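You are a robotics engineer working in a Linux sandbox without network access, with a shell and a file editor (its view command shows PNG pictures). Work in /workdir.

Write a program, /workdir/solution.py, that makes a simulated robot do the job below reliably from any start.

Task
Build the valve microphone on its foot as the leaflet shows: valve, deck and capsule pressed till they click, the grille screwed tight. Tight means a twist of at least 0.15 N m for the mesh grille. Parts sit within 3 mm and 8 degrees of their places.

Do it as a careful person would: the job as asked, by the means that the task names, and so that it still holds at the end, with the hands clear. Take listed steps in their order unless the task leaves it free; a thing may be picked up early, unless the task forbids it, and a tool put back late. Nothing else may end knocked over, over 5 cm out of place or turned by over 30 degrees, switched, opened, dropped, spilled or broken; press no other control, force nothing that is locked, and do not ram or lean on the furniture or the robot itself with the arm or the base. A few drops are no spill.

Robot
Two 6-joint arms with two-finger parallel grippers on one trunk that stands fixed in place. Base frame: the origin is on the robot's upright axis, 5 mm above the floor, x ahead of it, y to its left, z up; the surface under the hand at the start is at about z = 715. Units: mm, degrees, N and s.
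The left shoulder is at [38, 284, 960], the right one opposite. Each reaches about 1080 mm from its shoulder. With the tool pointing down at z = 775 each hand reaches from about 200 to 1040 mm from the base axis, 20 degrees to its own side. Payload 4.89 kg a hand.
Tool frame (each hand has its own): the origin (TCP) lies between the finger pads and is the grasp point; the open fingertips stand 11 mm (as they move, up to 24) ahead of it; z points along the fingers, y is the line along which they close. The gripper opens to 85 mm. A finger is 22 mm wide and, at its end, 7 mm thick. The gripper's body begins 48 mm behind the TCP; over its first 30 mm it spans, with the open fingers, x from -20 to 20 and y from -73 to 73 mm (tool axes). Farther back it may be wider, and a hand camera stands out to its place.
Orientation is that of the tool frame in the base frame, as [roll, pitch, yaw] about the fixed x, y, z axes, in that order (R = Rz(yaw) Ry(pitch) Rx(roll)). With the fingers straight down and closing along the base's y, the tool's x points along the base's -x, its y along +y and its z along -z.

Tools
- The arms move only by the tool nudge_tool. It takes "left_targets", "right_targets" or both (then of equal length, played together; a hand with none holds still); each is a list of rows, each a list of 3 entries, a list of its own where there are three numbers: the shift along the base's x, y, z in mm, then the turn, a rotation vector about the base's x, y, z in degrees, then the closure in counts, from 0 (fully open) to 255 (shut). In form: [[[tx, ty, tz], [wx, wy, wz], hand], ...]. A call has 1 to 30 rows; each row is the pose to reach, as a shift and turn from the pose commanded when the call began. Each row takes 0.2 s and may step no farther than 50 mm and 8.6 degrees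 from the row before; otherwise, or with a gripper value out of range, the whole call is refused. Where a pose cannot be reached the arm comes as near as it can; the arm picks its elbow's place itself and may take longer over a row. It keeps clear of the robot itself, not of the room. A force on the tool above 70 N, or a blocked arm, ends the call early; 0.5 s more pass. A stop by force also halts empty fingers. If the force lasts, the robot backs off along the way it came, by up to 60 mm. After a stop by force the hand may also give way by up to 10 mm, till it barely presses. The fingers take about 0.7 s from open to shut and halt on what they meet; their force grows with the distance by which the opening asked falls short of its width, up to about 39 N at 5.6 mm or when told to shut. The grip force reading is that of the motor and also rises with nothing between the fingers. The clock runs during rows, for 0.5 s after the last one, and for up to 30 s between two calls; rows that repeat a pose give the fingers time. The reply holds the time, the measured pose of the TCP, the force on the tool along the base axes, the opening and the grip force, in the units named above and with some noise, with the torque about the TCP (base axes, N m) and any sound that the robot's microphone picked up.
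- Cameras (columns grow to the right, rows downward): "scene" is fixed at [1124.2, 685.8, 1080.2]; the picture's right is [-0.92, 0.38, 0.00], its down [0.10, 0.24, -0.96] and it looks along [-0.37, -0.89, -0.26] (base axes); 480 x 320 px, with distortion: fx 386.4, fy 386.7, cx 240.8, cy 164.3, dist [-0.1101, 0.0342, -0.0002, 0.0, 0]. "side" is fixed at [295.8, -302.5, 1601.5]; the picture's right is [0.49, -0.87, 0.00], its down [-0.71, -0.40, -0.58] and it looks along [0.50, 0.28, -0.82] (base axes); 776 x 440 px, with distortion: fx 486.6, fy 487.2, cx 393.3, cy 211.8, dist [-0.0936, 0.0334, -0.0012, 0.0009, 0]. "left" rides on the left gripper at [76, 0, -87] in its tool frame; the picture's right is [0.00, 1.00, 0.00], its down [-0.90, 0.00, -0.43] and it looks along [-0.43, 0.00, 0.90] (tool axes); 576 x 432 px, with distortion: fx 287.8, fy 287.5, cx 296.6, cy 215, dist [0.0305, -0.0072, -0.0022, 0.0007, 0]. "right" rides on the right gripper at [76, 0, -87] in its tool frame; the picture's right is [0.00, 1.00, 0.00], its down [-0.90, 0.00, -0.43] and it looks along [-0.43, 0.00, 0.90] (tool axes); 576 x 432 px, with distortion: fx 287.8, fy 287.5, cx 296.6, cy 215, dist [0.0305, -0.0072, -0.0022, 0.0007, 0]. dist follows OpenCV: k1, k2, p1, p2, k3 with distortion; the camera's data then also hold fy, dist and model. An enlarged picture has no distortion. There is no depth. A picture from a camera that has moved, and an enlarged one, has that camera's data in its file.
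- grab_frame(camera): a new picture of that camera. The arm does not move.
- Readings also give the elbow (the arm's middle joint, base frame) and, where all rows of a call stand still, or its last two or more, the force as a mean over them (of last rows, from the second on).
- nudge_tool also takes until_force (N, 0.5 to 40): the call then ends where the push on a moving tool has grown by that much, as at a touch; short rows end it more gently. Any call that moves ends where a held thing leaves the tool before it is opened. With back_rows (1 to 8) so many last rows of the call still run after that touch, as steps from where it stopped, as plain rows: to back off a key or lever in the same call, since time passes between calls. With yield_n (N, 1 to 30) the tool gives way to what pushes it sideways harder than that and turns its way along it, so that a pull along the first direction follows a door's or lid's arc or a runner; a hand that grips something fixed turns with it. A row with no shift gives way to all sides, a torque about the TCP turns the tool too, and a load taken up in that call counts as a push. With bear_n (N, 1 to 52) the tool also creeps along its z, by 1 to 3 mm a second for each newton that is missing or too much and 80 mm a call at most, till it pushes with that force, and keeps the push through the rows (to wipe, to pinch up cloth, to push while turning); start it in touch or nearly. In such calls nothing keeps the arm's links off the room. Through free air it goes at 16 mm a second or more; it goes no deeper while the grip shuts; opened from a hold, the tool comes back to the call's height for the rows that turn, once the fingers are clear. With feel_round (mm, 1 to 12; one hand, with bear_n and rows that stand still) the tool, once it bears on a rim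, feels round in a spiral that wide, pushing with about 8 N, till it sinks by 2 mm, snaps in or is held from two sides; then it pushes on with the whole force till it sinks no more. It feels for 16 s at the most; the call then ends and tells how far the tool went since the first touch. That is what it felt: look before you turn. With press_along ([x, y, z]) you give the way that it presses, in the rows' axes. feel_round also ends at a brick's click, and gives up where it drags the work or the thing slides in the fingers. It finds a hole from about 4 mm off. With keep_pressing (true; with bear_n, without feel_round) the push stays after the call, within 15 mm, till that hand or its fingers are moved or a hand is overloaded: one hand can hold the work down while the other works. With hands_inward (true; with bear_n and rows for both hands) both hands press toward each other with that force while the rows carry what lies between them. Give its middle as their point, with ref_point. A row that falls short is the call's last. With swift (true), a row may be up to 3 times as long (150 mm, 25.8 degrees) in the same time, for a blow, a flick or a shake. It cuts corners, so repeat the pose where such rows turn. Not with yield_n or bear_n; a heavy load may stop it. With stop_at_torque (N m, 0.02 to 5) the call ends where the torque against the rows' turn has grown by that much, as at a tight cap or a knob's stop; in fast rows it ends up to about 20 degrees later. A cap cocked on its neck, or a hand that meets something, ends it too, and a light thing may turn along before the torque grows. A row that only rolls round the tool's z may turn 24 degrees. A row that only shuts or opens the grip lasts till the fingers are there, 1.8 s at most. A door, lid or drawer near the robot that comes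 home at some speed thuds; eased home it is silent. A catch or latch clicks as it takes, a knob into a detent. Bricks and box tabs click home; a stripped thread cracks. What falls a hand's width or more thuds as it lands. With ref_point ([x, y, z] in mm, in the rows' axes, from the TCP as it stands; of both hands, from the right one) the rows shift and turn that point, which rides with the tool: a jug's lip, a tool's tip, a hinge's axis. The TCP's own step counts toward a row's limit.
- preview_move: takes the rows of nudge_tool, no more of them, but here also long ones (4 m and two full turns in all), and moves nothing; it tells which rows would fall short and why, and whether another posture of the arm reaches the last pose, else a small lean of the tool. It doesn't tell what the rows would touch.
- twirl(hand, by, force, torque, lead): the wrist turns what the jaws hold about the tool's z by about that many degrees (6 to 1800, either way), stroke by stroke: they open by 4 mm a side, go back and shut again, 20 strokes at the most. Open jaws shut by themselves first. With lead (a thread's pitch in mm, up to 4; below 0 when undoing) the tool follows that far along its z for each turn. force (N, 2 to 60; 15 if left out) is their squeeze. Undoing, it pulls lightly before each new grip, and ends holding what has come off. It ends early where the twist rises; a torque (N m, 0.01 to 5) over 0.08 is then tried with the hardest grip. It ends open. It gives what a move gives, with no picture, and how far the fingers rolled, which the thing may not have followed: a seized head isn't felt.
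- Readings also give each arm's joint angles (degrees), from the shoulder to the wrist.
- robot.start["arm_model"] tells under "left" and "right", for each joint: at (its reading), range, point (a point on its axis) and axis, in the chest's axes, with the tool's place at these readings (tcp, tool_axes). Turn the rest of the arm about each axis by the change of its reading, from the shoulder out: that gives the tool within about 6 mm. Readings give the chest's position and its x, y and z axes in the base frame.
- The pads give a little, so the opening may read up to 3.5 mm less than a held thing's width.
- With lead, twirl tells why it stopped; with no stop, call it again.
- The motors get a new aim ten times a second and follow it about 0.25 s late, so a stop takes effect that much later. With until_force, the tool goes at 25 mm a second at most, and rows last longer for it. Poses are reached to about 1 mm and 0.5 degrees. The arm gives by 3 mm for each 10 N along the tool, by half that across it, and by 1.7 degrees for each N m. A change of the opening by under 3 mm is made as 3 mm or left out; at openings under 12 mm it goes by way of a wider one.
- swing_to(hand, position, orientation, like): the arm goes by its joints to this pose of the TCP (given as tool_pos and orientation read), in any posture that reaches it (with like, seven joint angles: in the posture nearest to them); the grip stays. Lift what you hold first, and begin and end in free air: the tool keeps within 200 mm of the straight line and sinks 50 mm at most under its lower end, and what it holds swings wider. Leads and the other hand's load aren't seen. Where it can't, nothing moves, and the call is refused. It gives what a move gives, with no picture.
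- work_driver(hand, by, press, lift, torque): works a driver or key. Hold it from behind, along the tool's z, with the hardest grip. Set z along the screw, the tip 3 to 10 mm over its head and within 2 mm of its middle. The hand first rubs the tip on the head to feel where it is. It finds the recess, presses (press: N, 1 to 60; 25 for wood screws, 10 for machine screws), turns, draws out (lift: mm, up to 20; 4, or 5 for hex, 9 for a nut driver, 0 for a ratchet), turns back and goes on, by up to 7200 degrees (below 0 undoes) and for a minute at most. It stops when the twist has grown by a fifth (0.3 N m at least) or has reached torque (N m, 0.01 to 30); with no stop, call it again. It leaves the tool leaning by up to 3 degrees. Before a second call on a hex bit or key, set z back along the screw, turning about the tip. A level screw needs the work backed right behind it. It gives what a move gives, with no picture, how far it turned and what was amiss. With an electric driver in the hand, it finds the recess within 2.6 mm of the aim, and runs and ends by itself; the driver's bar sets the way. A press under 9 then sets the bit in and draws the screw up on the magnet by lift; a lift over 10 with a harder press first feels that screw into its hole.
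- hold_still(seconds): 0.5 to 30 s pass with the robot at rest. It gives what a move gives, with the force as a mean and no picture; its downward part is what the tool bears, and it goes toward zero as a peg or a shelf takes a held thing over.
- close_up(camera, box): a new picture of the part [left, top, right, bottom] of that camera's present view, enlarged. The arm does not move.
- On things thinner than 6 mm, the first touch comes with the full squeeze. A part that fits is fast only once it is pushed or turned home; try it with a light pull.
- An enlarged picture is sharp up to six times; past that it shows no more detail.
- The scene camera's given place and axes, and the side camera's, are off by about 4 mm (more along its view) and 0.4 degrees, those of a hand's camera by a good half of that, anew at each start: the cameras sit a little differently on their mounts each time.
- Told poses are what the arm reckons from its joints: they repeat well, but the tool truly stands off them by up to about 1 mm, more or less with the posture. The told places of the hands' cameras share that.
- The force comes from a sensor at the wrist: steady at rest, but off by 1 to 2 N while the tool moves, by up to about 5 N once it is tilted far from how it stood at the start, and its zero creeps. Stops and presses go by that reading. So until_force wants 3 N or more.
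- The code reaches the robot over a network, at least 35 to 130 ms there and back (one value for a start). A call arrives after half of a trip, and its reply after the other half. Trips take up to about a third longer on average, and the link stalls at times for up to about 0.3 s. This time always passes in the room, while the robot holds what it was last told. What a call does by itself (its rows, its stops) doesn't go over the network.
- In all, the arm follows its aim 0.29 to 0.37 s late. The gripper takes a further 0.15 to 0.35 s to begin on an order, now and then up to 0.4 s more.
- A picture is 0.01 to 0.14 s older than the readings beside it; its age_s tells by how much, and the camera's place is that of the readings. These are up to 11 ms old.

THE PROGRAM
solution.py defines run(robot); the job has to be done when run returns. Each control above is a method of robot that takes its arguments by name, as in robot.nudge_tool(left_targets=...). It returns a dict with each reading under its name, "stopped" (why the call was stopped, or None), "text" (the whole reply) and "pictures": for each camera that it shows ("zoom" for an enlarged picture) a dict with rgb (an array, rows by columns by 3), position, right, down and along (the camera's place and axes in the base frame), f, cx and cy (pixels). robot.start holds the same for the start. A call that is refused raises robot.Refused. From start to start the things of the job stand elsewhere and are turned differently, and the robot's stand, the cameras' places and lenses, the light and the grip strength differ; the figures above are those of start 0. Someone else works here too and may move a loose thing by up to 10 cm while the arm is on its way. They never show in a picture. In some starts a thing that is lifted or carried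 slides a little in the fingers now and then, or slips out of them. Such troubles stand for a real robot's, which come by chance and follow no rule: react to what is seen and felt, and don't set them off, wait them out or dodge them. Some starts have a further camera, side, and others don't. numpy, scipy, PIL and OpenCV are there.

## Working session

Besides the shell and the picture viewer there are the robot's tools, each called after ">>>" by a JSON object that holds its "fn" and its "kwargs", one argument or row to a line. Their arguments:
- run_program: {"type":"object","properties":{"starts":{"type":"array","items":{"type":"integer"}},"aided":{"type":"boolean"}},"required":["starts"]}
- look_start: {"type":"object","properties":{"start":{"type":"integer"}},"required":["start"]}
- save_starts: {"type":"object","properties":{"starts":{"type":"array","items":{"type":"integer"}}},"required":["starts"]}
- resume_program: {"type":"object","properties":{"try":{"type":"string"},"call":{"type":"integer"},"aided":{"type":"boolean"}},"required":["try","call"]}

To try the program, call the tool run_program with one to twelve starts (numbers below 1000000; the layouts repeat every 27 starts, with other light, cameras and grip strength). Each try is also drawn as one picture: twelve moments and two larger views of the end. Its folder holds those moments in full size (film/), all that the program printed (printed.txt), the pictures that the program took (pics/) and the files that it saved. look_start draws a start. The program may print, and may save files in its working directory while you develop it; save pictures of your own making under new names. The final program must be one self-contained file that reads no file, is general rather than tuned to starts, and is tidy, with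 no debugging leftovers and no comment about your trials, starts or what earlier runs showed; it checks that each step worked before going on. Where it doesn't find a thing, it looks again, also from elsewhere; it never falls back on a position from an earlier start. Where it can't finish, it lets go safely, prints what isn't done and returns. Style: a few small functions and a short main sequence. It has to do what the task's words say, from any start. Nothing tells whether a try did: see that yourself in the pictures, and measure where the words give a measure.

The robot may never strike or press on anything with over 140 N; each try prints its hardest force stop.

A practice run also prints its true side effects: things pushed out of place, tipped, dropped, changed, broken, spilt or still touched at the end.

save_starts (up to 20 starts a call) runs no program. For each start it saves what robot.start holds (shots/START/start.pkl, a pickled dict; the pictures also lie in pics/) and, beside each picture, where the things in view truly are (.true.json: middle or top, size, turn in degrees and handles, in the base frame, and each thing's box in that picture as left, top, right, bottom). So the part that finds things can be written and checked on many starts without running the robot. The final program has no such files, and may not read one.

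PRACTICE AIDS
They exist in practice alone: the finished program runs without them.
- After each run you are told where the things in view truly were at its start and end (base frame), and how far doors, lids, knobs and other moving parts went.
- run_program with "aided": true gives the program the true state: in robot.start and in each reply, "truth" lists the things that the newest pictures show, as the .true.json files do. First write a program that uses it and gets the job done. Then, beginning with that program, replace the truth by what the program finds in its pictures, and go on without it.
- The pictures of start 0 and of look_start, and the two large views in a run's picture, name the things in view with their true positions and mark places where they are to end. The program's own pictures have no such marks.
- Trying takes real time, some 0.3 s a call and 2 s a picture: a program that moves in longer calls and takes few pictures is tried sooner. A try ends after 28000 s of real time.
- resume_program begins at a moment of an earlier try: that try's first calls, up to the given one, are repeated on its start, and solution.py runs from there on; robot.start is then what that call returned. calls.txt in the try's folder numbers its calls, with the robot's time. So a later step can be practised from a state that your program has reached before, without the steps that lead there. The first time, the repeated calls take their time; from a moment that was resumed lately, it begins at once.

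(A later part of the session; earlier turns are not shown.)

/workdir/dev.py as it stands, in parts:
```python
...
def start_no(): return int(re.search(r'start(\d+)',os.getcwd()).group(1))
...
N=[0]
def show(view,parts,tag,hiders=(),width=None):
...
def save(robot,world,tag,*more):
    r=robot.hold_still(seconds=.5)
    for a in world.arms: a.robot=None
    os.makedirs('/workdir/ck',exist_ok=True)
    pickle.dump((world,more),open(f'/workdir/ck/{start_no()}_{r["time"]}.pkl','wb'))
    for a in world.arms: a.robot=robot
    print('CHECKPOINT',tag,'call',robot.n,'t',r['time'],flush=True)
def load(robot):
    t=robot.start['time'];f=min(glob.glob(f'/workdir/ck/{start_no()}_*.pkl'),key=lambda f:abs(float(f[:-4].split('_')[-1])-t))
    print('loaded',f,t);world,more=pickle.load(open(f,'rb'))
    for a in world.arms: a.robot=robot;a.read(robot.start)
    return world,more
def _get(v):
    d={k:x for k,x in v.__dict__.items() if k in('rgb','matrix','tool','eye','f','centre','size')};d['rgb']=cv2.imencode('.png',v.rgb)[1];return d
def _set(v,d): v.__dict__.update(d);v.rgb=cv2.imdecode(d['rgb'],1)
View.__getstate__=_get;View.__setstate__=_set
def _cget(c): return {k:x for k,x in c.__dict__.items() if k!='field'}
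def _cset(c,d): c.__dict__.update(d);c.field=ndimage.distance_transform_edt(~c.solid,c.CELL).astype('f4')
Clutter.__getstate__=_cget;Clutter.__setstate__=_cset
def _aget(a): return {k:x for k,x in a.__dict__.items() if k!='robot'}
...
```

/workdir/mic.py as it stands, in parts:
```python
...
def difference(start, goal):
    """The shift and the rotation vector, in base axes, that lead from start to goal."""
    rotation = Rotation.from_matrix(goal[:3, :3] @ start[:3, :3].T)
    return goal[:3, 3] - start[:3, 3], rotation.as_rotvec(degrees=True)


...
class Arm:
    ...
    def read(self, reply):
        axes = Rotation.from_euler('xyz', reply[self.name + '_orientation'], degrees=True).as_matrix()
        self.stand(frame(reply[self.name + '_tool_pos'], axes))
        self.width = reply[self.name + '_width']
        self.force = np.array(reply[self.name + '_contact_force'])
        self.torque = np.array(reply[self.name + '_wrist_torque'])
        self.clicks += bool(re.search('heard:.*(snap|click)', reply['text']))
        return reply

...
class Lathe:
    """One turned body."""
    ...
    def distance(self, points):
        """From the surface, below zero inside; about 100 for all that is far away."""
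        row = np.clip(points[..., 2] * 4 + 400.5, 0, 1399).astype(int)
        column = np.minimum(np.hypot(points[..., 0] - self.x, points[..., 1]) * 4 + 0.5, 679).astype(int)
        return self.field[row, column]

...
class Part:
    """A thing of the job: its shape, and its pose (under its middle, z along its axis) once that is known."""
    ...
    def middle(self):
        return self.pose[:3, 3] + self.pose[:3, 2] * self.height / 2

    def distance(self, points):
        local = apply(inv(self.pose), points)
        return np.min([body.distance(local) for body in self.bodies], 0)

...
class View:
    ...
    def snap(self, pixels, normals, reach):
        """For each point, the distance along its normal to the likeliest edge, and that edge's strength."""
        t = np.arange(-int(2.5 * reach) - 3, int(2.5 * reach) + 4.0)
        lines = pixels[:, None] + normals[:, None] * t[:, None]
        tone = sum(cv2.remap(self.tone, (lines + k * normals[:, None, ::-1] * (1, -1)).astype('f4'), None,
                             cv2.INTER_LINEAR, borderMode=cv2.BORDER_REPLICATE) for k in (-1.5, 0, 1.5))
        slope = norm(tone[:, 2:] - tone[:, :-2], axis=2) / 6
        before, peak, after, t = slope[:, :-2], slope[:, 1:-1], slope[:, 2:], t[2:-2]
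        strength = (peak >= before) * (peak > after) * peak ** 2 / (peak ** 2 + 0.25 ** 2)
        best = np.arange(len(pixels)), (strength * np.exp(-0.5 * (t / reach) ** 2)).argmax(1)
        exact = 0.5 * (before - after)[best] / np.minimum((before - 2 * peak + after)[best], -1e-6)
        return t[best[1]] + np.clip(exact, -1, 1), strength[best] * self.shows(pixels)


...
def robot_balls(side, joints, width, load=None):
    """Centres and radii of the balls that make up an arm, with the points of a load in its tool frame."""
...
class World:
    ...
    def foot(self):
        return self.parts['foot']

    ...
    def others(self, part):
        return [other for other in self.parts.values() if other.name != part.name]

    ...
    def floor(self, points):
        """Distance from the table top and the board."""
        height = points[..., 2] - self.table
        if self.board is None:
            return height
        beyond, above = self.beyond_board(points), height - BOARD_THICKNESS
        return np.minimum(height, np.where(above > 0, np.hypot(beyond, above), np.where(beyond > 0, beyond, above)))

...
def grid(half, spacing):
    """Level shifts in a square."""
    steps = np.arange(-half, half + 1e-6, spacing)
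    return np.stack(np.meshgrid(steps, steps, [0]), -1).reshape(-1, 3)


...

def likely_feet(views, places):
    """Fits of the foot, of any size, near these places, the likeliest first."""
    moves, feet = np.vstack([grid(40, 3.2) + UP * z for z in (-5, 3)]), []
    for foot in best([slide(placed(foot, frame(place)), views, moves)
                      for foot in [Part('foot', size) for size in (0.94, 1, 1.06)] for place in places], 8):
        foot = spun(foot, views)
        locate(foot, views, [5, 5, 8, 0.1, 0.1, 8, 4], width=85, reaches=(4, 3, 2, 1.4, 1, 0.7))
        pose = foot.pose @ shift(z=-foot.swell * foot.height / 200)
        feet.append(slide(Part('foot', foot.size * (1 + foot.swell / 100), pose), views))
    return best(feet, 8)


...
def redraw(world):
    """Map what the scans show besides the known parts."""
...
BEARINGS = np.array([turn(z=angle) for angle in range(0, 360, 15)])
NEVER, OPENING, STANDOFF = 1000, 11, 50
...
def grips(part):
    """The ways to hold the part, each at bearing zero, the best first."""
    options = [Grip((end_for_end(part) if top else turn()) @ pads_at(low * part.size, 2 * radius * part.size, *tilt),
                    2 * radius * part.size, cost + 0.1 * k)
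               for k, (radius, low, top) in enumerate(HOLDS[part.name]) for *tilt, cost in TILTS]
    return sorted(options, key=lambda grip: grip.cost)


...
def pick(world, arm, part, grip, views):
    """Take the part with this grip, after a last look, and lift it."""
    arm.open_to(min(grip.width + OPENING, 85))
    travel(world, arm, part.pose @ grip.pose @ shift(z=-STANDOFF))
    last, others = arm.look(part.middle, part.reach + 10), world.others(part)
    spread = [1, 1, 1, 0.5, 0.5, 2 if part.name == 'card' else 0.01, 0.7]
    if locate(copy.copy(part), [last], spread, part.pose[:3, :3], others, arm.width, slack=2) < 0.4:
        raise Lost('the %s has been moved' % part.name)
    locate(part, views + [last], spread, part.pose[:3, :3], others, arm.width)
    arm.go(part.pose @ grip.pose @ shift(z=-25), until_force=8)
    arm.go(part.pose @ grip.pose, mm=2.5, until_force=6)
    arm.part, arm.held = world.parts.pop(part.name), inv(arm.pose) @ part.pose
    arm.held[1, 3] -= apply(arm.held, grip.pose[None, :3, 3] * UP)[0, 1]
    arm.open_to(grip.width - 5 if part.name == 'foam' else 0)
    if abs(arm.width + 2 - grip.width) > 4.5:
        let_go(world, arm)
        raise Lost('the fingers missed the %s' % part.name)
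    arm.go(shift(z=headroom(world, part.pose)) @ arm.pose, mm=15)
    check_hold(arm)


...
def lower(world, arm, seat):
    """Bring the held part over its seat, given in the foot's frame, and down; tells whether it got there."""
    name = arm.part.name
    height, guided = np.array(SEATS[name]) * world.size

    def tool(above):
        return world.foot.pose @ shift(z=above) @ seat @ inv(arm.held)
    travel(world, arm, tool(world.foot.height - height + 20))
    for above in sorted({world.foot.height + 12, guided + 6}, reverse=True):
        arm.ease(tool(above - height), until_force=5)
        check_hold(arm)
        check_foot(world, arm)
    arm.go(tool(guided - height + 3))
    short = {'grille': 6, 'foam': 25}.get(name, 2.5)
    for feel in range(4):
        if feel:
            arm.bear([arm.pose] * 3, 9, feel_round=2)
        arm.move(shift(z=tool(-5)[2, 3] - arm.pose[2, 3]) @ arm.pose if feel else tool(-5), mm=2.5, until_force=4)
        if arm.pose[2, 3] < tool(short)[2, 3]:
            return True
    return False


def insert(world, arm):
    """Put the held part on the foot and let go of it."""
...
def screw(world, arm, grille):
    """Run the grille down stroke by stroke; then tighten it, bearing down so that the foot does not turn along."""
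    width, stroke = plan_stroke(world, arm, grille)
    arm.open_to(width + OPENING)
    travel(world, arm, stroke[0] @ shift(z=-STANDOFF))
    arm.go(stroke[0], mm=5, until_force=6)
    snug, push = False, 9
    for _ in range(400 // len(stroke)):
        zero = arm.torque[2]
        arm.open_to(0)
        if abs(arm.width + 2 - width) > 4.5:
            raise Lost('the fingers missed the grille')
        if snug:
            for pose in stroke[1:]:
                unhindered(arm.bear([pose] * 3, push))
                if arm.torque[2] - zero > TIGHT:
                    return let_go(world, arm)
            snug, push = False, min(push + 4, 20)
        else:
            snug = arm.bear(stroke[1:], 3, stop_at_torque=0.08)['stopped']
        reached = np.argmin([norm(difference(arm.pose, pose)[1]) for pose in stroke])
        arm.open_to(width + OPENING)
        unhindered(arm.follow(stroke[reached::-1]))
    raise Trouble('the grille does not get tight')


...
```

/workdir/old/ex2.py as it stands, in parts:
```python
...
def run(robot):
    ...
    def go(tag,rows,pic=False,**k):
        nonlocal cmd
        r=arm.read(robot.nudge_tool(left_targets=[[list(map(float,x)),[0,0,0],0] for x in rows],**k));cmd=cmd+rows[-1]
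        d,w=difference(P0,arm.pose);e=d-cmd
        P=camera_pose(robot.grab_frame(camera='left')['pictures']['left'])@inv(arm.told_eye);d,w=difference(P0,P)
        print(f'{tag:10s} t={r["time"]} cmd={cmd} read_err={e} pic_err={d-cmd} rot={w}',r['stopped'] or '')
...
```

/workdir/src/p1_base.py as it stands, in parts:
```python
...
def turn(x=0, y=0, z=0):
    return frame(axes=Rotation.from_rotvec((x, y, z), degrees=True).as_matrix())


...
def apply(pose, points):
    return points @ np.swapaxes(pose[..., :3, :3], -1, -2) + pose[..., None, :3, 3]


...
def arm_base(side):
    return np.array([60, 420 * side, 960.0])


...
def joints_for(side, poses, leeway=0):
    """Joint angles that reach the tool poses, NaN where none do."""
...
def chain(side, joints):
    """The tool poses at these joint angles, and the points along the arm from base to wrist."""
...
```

```bash
cd /workdir && cat >> dev.py <<'E'
def offline(n,k=None):
    w=pickle.load(open(f'/workdir/data/y{n}.pkl','rb'));m=pickle.load(open(f'/workdir/data/m{n}.pkl','rb'));w.margin=0
    for a,q in zip(w.arms,m['joints']): a.part=None;a.pose=chain(a.side,q)[0]
    w.builder=w.arms[m['k'] if k is None else k]
    w.parts={k:Part(k,p.size,p.pose) for k,p in w.parts.items()};redraw(w)
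    pose, half = w.board
    w.ground = cv2.convexHull(np.float32([*apply(pose, grid(1, 2) * (*half, 0)), *(part.middle for part in w.parts.values())])[:, :2].copy())
    for part in w.others(w.foot):
        up=part.pose[2,:3];part.pose=part.pose@turn(z=np.degrees(np.arctan2(up[1], up[0])))
    return w
def blame(w,arm,q,width,ignore):
    c,r=robot_balls(arm.side,q,width);d={'floor':w.floor(c)-r,'clutter':w.clutter.distance(c)-r-11}
    for p in w.parts.values():
        if p.name not in ignore: d[p.name]=p.distance(c)-r
    k=min(d,key=lambda k:d[k].min());i=d[k].argmin();return k,round(float(d[k][i]),1),int(r[i]),c[i].round().tolist()
E
cat > t10.py <<'E'
import sys
from dev import *
for spec in sys.argv[1:]:
    n,name=spec.split(':');w=offline(int(n));part=w.parts[name]
    print(spec,part.middle.round(),'axis',part.pose[:3,2],[int(norm((part.middle-arm_base(a.side))[:2])) for a in w.arms])
    for a in w.arms:
        res=[]
        for g in grips(part):
            P=part.pose@BEARINGS@g.pose;q=joints_for(a.side,P)
            for i in np.nonzero(~np.isnan(q[:,0]))[0]:
                if P[i,2,2]<-.3: res.append((blame(w,a,q[i],g.width+OPENING,[name]),int(np.degrees(np.arccos(-P[i,2,2]*.99999))),q[i].round().tolist()))
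        res.sort(key=lambda r:-r[0][1]);print('  ',a.name,len(res),*res[:2],sep='\n     ' if res else ' ')
E
python3 t10.py 1:deck 6:can 6:card 9:capsule 11:can 11:card 11:capsule 16:capsule
```

```text
1:deck [958. -65. 734.] axis [-0.01  0.01  1.  ] [1020, 965]
  
     left
     29
     (('foot', -9.2, 45, [878.0, 105.0, 844.0]), 60, [10.0, 87.0, 32.0, 165.0, 135.0, 145.0])
     (('floor', -9.3, 3, [973.0, -41.0, 733.0]), 30, [19.0, 82.0, 24.0, 136.0, 98.0, -14.0])
  
     right
     69
     (('clutter', -57.0, 56, [446.0, -242.0, 1053.0]), 15, [12.0, 77.0, 26.0, 117.0, 97.0, -28.0])
     (('clutter', -57.0, 56, [446.0, -242.0, 1053.0]), 15, [12.0, 77.0, 26.0, 117.0, 97.0, 152.0])
6:can [ 966. -172.  753.] axis [ 0.01 -0.03  1.  ] [1082, 939]
   left 0
  
     right
     174
     (('foot', -20.9, 45, [819.0, -62.0, 881.0]), 58, [18.0, 77.0, 48.0, 167.0, 46.0, 38.0])
     (('foot', -20.9, 45, [819.0, -62.0, 881.0]), 58, [18.0, 77.0, 48.0, 167.0, 46.0, -142.0])
6:card [ 962. -221.  749.] axis [ 0.07 -0.09  0.99] [1106, 923]
   left 0
  
     right
     87
     (('clutter', -30.9, 56, [455.0, -296.0, 1058.0]), 53, [16.0, 77.0, 42.0, 145.0, 41.0, 57.0])
     (('clutter', -30.9, 56, [455.0, -296.0, 1058.0]), 53, [16.0, 77.0, 42.0, 145.0, 41.0, -123.0])
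9:capsule [924.   7. 725.] axis [0.66 0.75 0.  ] [957, 963]
  
     left
     50
     (('floor', 1.8, 3, [909.0, 23.0, 716.0]), 15, [15.0, 76.0, 30.0, 120.0, 96.0, 64.0])
     (('floor', 1.8, 3, [909.0, 23.0, 716.0]), 15, [15.0, 76.0, 30.0, 120.0, 96.0, -116.0])
  
     right
     56
     (('floor', 2.5, 3, [898.0, 13.0, 726.0]), 30, [14.0, 70.0, 50.0, 146.0, 107.0, 149.0])
     (('floor', 2.5, 3, [898.0, 13.0, 726.0]), 30, [14.0, 70.0, 50.0, 146.0, 107.0, -31.0])
11:can [966. -25. 740.] axis [-0.07 -1.    0.01] [1009, 988]
  
     left
     36
     (('floor', -4.3, 3, [950.0, -25.0, 727.0]), 30, [21.0, 81.0, 25.0, 135.0, 82.0, -75.0])
     (('floor', -4.3, 3, [950.0, -25.0, 727.0]), 30, [21.0, 81.0, 25.0, 135.0, 82.0, 105.0])
  
     right
     80
     (('foot', -6.0, 46, [778.0, -137.0, 918.0]), 30, [18.0, 75.0, 38.0, 141.0, 79.0, 109.0])
     (('foot', -6.0, 46, [778.0, -137.0, 918.0]), 30, [18.0, 75.0, 38.0, 141.0, 79.0, -71.0])
11:card [ 947. -170.  747.] axis [-0.01  0.    1.  ] [1065, 921]
  
     left
     5
     (('valve', -1.9, 11, [856.0, -140.0, 792.0]), 60, [19.0, 91.0, 21.0, 168.0, 120.0, 161.0])
     (('clutter', -11.2, 46, [736.0, -23.0, 866.0]), 45, [24.0, 86.0, 22.0, 153.0, 101.0, -11.0])
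  
     right
     97
     (('foot', -4.6, 46, [779.0, -141.0, 918.0]), 42, [18.0, 75.0, 39.0, 130.0, 50.0, 66.0])
     (('foot', -4.6, 46, [779.0, -141.0, 918.0]), 42, [18.0, 75.0, 39.0, 130.0, 50.0, -114.0])
11:capsule [1014. -162.  738.] axis [ 0.03 -0.02  1.  ] [1117, 988]
   left 0
  
     right
     51
     (('clutter', -13.1, 56, [466.0, -307.0, 1017.0]), 40, [15.0, 82.0, 25.0, 136.0, 60.0, 42.0])
     (('clutter', -13.1, 56, [466.0, -307.0, 1017.0]), 40, [15.0, 82.0, 25.0, 136.0, 60.0, -138.0])
16:capsule [1042. -152.  737.] axis [0.04 0.04 1.  ] [1136, 1018]
   left 0
  
     right
     25
     (('foot', 7.5, 46, [823.0, -310.0, 821.0]), 56, [-2.0, 82.0, 38.0, 165.0, 129.0, 148.0])
     (('clutter', 0.4, 46, [848.0, -467.0, 840.0]), 56, [-4.0, 87.0, 24.0, 142.0, 140.0, 129.0])
```

```bash
cd /workdir && cat >> dev.py <<'E'
def topmap(w,tag=''):
    h=w.clutter.solid.sum(-1)*10+w.clutter.CORNER[2]-w.table
    im=cv2.applyColorMap((h.clip(0,400)/400*255).astype('u1'),cv2.COLORMAP_JET);im[h<10]=40
    im=cv2.resize(im,None,fx=4,fy=4,interpolation=cv2.INTER_NEAREST)
    px=lambda p:tuple(((np.array(p[:2])-w.clutter.CORNER[:2]+5)*.4).astype(int)[::-1].tolist())
    if w.board: cv2.polylines(im,[np.array([px(p) for p in apply(w.board[0],grid(1,2)[[0,1,3,2]]*(*w.board[1],0))])],True,(200,200,200))
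    for p in w.parts.values(): cv2.circle(im,px(p.middle),int(p.radius*.4),(255,255,255))
    im=im[::-1,::-1].copy();H,W=im.shape[:2]
    for p in w.parts.values(): u,v=px(p.middle);cv2.putText(im,p.name[:3],(W-u+6,H-v),0,.35,(0,255,255))
    for y in range(-800,801,200): u,v=px((220,y));cv2.putText(im,str(y),(W-u-10,H-v),0,.35,(255,255,255))
    for x in range(400,1300,200): u,v=px((x,680));cv2.putText(im,str(x),(W-u,H-v),0,.35,(255,255,255))
    cv2.putText(im,tag,(130,20),0,.7,(255,255,255),2);return im[:,120:-40]
E
python3 -c "
from dev import *
ims=[topmap(offline(n),str(n)) for n in (0,1,6,9,11,16)]
cv2.imwrite('v/a.png',np.vstack([np.hstack(ims[:3]),np.hstack(ims[3:])]))"
```

```text
(no output)
```

View /workdir/v/a.png

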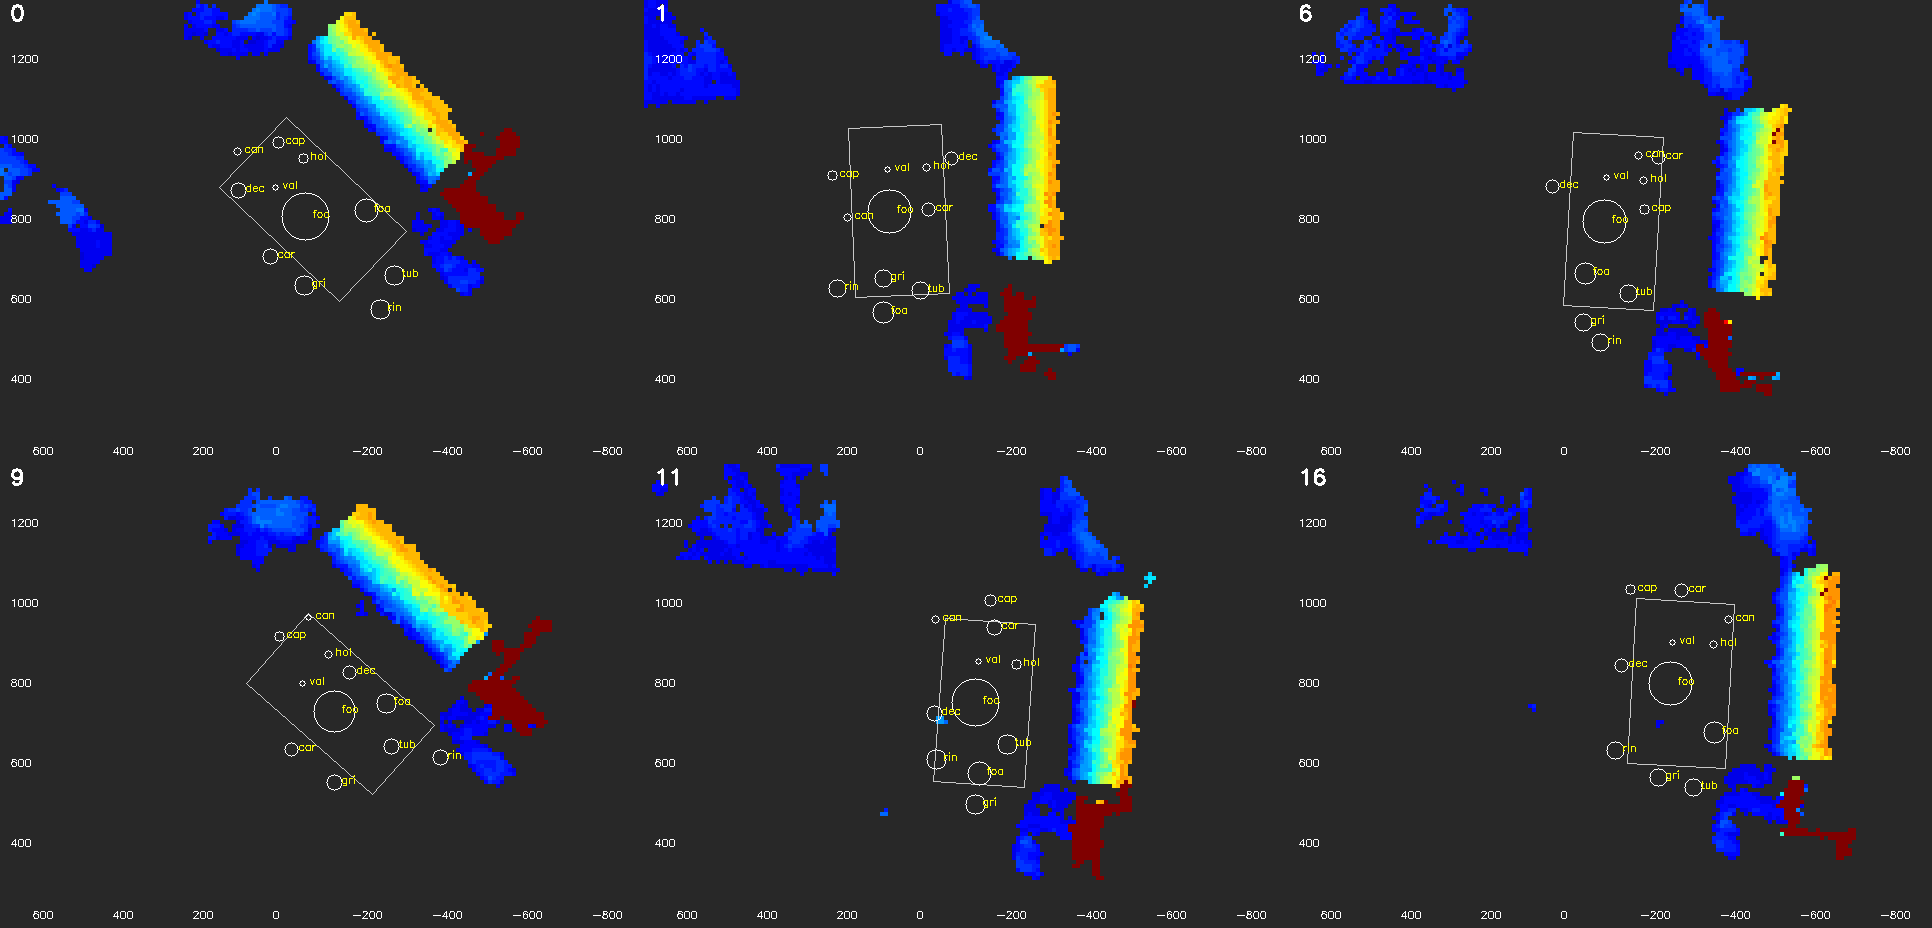

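```bash
cd /workdir && cat > tr.py <<'E'
"development runner: traces mic.py, saves overlays and checkpoints"
import sys,time,traceback,os
os.environ['OPENBLAS_NUM_THREADS']='1'
from dev import *
cv2.setNumThreads(1)
S=dict(t=0,n=0,d=0,t0=time.time());LOG=None
def log(*a):
    global LOG
    LOG=LOG or open('log.txt','w');print('%4d %6.1f'%(S['n'],S['t']),' '*S['d'],*a,file=LOG,flush=True)
class Proxy:
    def __init__(s,r): s.r=r;s.start=r.start;s.Refused=r.Refused
    def __getattr__(s,k):
        f=getattr(s.r,k)
        def g(**a):
            S['n']+=1;r=f(**a);S['t']=r.get('time',S['t']);S['last']=r
            heard=re.findall('heard:.*',r['text']);opt={x:y for x,y in a.items() if x in('bear_n','until_force','feel_round','stop_at_torque')}
            if r['stopped'] or heard or 'bear_n' in a:
                h='left' if 'left_targets' in a else 'right'
                log('>',h[0],opt,r.get(h+'_tool_pos'),'F',r.get(h+'_contact_force'),'M',r.get(h+'_wrist_torque'),'w',r.get(h+'_width'),(r['stopped'] or '')[:(45 if 'changed by' in (r['stopped'] or '') else 170)],*heard)
            return r
        return g
def brief(x):
    if isinstance(x,(Part,Arm)): return x.name
    if isinstance(x,str): return x
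    if isinstance(x,Grip): return 'grip(tilt %d cost %.0f)'%(np.degrees(np.arccos(-x.pose[2,2]*.99999))*np.sign(-x.pose[2,0]+1e-9),x.cost)
    if isinstance(x,(float,bool,np.floating)): return '%.2f'%x
    return ''
def trace(name):
    f=getattr(mic,name)
    def g(*a,**k):
        log(name,*filter(None,map(brief,a)));S['d']+=1
        try:
            r=f(*a,**k)
            if brief(r): log('=',brief(r))
            return r
        except Trouble as e:
            if not hasattr(e,'told'): e.told=1;log('!!',type(e).__name__,e)
            raise
        finally: S['d']-=1
    setattr(mic,name,g)
_locate=mic.locate
def locate2(part,views,spread,axes=np.eye(3),hiders=(),width=None,**k):
    p0=part.pose;m0=part.middle;r=_locate(part,views,spread,axes,hiders,width,**k);who=sys._getframe(1).f_code.co_name
    if who not in('likeliest','likely_feet'):
        for v in views[-2:]: show(v,[part],f'{who}_{part.name} {r:.2f}',hiders,width)
        log('fit#%d'%N[0],who,part.name,len(views),'%.2f'%r,(part.middle-m0)@axes,difference(p0,part.pose)[1]@axes,'sw %.2f'%part.swell)
    return r
mic.locate=locate2
def checkpoint(world,tag):
    robot=world.arms[0].robot;r=robot.hold_still(seconds=.5);os.makedirs('/workdir/ck',exist_ok=True)
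    pickle.dump((world,S['n']),open(f'/workdir/ck/{start_no()}_{r["time"]}.pkl','wb'))
    log('CHECKPOINT',tag,'real %.0f'%(time.time()-S['t0']));S.setdefault('ck',[]).append(f"{tag[:4]}@{S['n']}")
def run(robot):
    for n in 'map_bench find_foot find_parts examine plan_grasp pick set_down show_underside lower insert check_seat press screw fetch let_go seek_foot recover move_foot'.split():
        if hasattr(mic,n): trace(n)
    robot=Proxy(robot);survey0,build0=mic.survey,mic.build_in
    def survey(world):
        if robot.start['time']<1: survey0(world);log(world.builder.name,world.size,{k:p.middle.round().tolist() for k,p in world.parts.items()});return
        t=robot.start['time'];f=min(glob.glob(f'/workdir/ck/{start_no()}_*.pkl'),key=lambda f:abs(float(f[:-4].split('_')[-1])-t))
        w,S['n']=pickle.load(open(f,'rb'));world.__dict__.update(w.__dict__)
        for a in world.arms: a.robot=robot;a.read(robot.start)
    def build_in(world,name):
        if name in world.foot.built: return
        if os.path.exists('/workdir/CK'): checkpoint(world,name)
        log('=====',name);S['world']=world;return build0(world,name)
    mic.survey,mic.build_in=survey,build_in
    try: mic.run(robot)
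    except Exception as e: log(traceback.format_exc());print('EXC',repr(e))
    w=S.get('world');print('built',w and len(w.foot.built),'t',S['t'],'real %.0f'%(time.time()-S['t0']),*S.get('ck',[])[-2:])
E
touch CK; cat > solution.py <<'E'
import sys;sys.path.insert(0,'/workdir')
from tr import run
E
python3 - <<'E'
p='/workdir/dev.py';s=open(p).read()
s=s.replace("d['rgb']=cv2.imencode('.png',v.rgb)[1];return d","d['rgb']=cv2.imencode('.png',v.rgb)[1];return d\ndef _lget(l): return l.args\ndef _lset(l,a): l.__dict__.update(a) if isinstance(a,dict) else l.__init__(*a)\n_linit=Lathe.__init__\ndef _linit2(l,*a): _linit(l,*a);l.args=a\nLathe.__init__=_linit2;Lathe.__getstate__=_lget;Lathe.__setstate__=_lset")
open(p,'w').write(s)
E
df -h /workdir | tail -1
```

```text
/dev/vda        252G  3.7G   78G   5% /
```

>>> {"fn": "run_program", "kwargs": {
  "starts": [3,5]
}}

```text
start 3: the program ran to its end; ended at 596 s after 371 calls; force stops 0; side effects: none; picture: runs/024_start3/film.png
truly, at the start (base frame, mm): transformer can middle [679.0, -178.0, 737.0], turned -49.0 degrees; round circuit card middle [740.0, 140.0, 738.0], turned 80.0 degrees; trim ring middle [591.0, 90.0, 743.0], turned -126.0 degrees; body tube middle [506.0, -44.0, 769.0], turned 90.0 degrees; foam windscreen middle [664.0, -79.0, 764.0], turned 154.0 degrees; miniature valve middle [874.0, 36.0, 761.0], turned -174.0 degrees; capsule deck middle [945.0, 78.0, 747.0], turned 35.0 degrees; microphone capsule middle [888.0, -99.0, 748.0], turned -89.0 degrees; mesh grille middle [509.0, 50.0, 751.0], turned 100.0 degrees; coiled lead middle [423.0, -408.0, 1135.0], turned -84.0 degrees; yellow duster middle [468.0, -193.0, 743.0], its own corners [[375.0, -204.0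, 726.0], [477.0, -178.0, 726.0], [571.0, -248.0, 726.0], [394.0, -267.0, 726.0]], 30% lying open; microphone foot middle [766.0, 24.0, 807.0], turned -174.0 degrees
truly, at the end (base frame, mm): transformer can middle [767.0, 25.0, 801.0], turned 11.0 degrees; round circuit card middle [767.0, 25.0, 820.0], turned 6.0 degrees; trim ring middle [767.0, 24.0, 788.0], turned -145.0 degrees; body tube middle [767.0, 24.0, 837.0], turned 89.0 degrees; foam windscreen middle [664.0, -79.0, 764.0], turned 154.0 degrees; miniature valve middle [767.0, 25.0, 839.0], turned -97.0 degrees; capsule deck middle [767.0, 25.0, 880.0], turned 5.0 degrees; microphone capsule middle [767.0, 25.0, 892.0], turned -47.0 degrees; mesh grille middle [507.0, 35.0, 752.0], turned -120.0 degrees; coiled lead middle [423.0, -408.0, 1135.0], turned -84.0 degrees; yellow duster middle [468.0, -193.0, 743.0], its own corners [[375.0, -204.0, 726.0], [477.0, -178.0, 726.0], [571.0, -248.0, 726.0], [394.0, -267.0, 726.0]], 30% lying open; microphone foot middle [767.0, 25.0, 807.0], turned -174.0 degrees; microphone job board middle [769.0, -2.0, 731.0], turned -174.0 degrees; capsule holder middle [886.0, -67.0, 743.0], turned -174.0 degrees
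EXC Trouble('stopped in row 3 (left hand): the held thing left the tool; the commanded pose is now the measured one')
built 7 t 596.0 real 775 tube@329 gril@358

start 5: the program ran to its end; ended at 342 s after 229 calls; force stops 0; side effects: none; picture: runs/024_start5/film.png
truly, at the start (base frame, mm): transformer can middle [925.0, 124.0, 736.0], turned -77.0 degrees; round circuit card middle [1081.0, 325.0, 728.0], turned -33.0 degrees; trim ring middle [660.0, 278.0, 718.0], turned 33.0 degrees; body tube middle [783.0, 117.0, 765.0], turned -102.0 degrees; foam windscreen middle [876.0, 98.0, 750.0], turned -136.0 degrees; miniature valve middle [940.0, 305.0, 747.0], turned -136.0 degrees; capsule deck middle [821.0, 336.0, 729.0], turned -111.0 degrees; microphone capsule middle [1020.0, 452.0, 723.0], turned -102.0 degrees; mesh grille middle [605.0, 71.0, 738.0], turned 111.0 degrees; yellow duster middle [761.0, -122.0, 731.0], its own corners [[695.0, -188.0, 714.0], [760.0, -104.0, 714.0], [877.0, -102.0, 714.0], [749.0, -225.0, 715.0]], 30% lying open; coiled lead middle [858.0, -320.0, 1124.0], turned -46.0 degrees
truly, at the end (base frame, mm): transformer can middle [863.0, 234.0, 784.0], turned -54.0 degrees; round circuit card middle [863.0, 234.0, 801.0], turned 47.0 degrees; trim ring middle [660.0, 278.0, 718.0], turned 33.0 degrees; body tube middle [783.0, 117.0, 765.0], turned -102.0 degrees; foam windscreen middle [876.0, 98.0, 750.0], turned -136.0 degrees; miniature valve middle [863.0, 234.0, 819.0], turned -61.0 degrees; capsule deck middle [768.0, 357.0, 722.0], turned -98.0 degrees; microphone capsule middle [1020.0, 452.0, 723.0], turned -102.0 degrees; mesh grille middle [605.0, 71.0, 738.0], turned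 111.0 degrees; microphone foot middle [864.0, 234.0, 789.0], turned -133.0 degrees; microphone job board middle [882.0, 214.0, 719.0], turned -136.0 degrees; capsule holder middle [1009.0, 235.0, 730.0], turned -136.0 degrees
EXC Lost('the deck has been moved')
built 3 t 341.8 real 430 valv@184 deck@221
```

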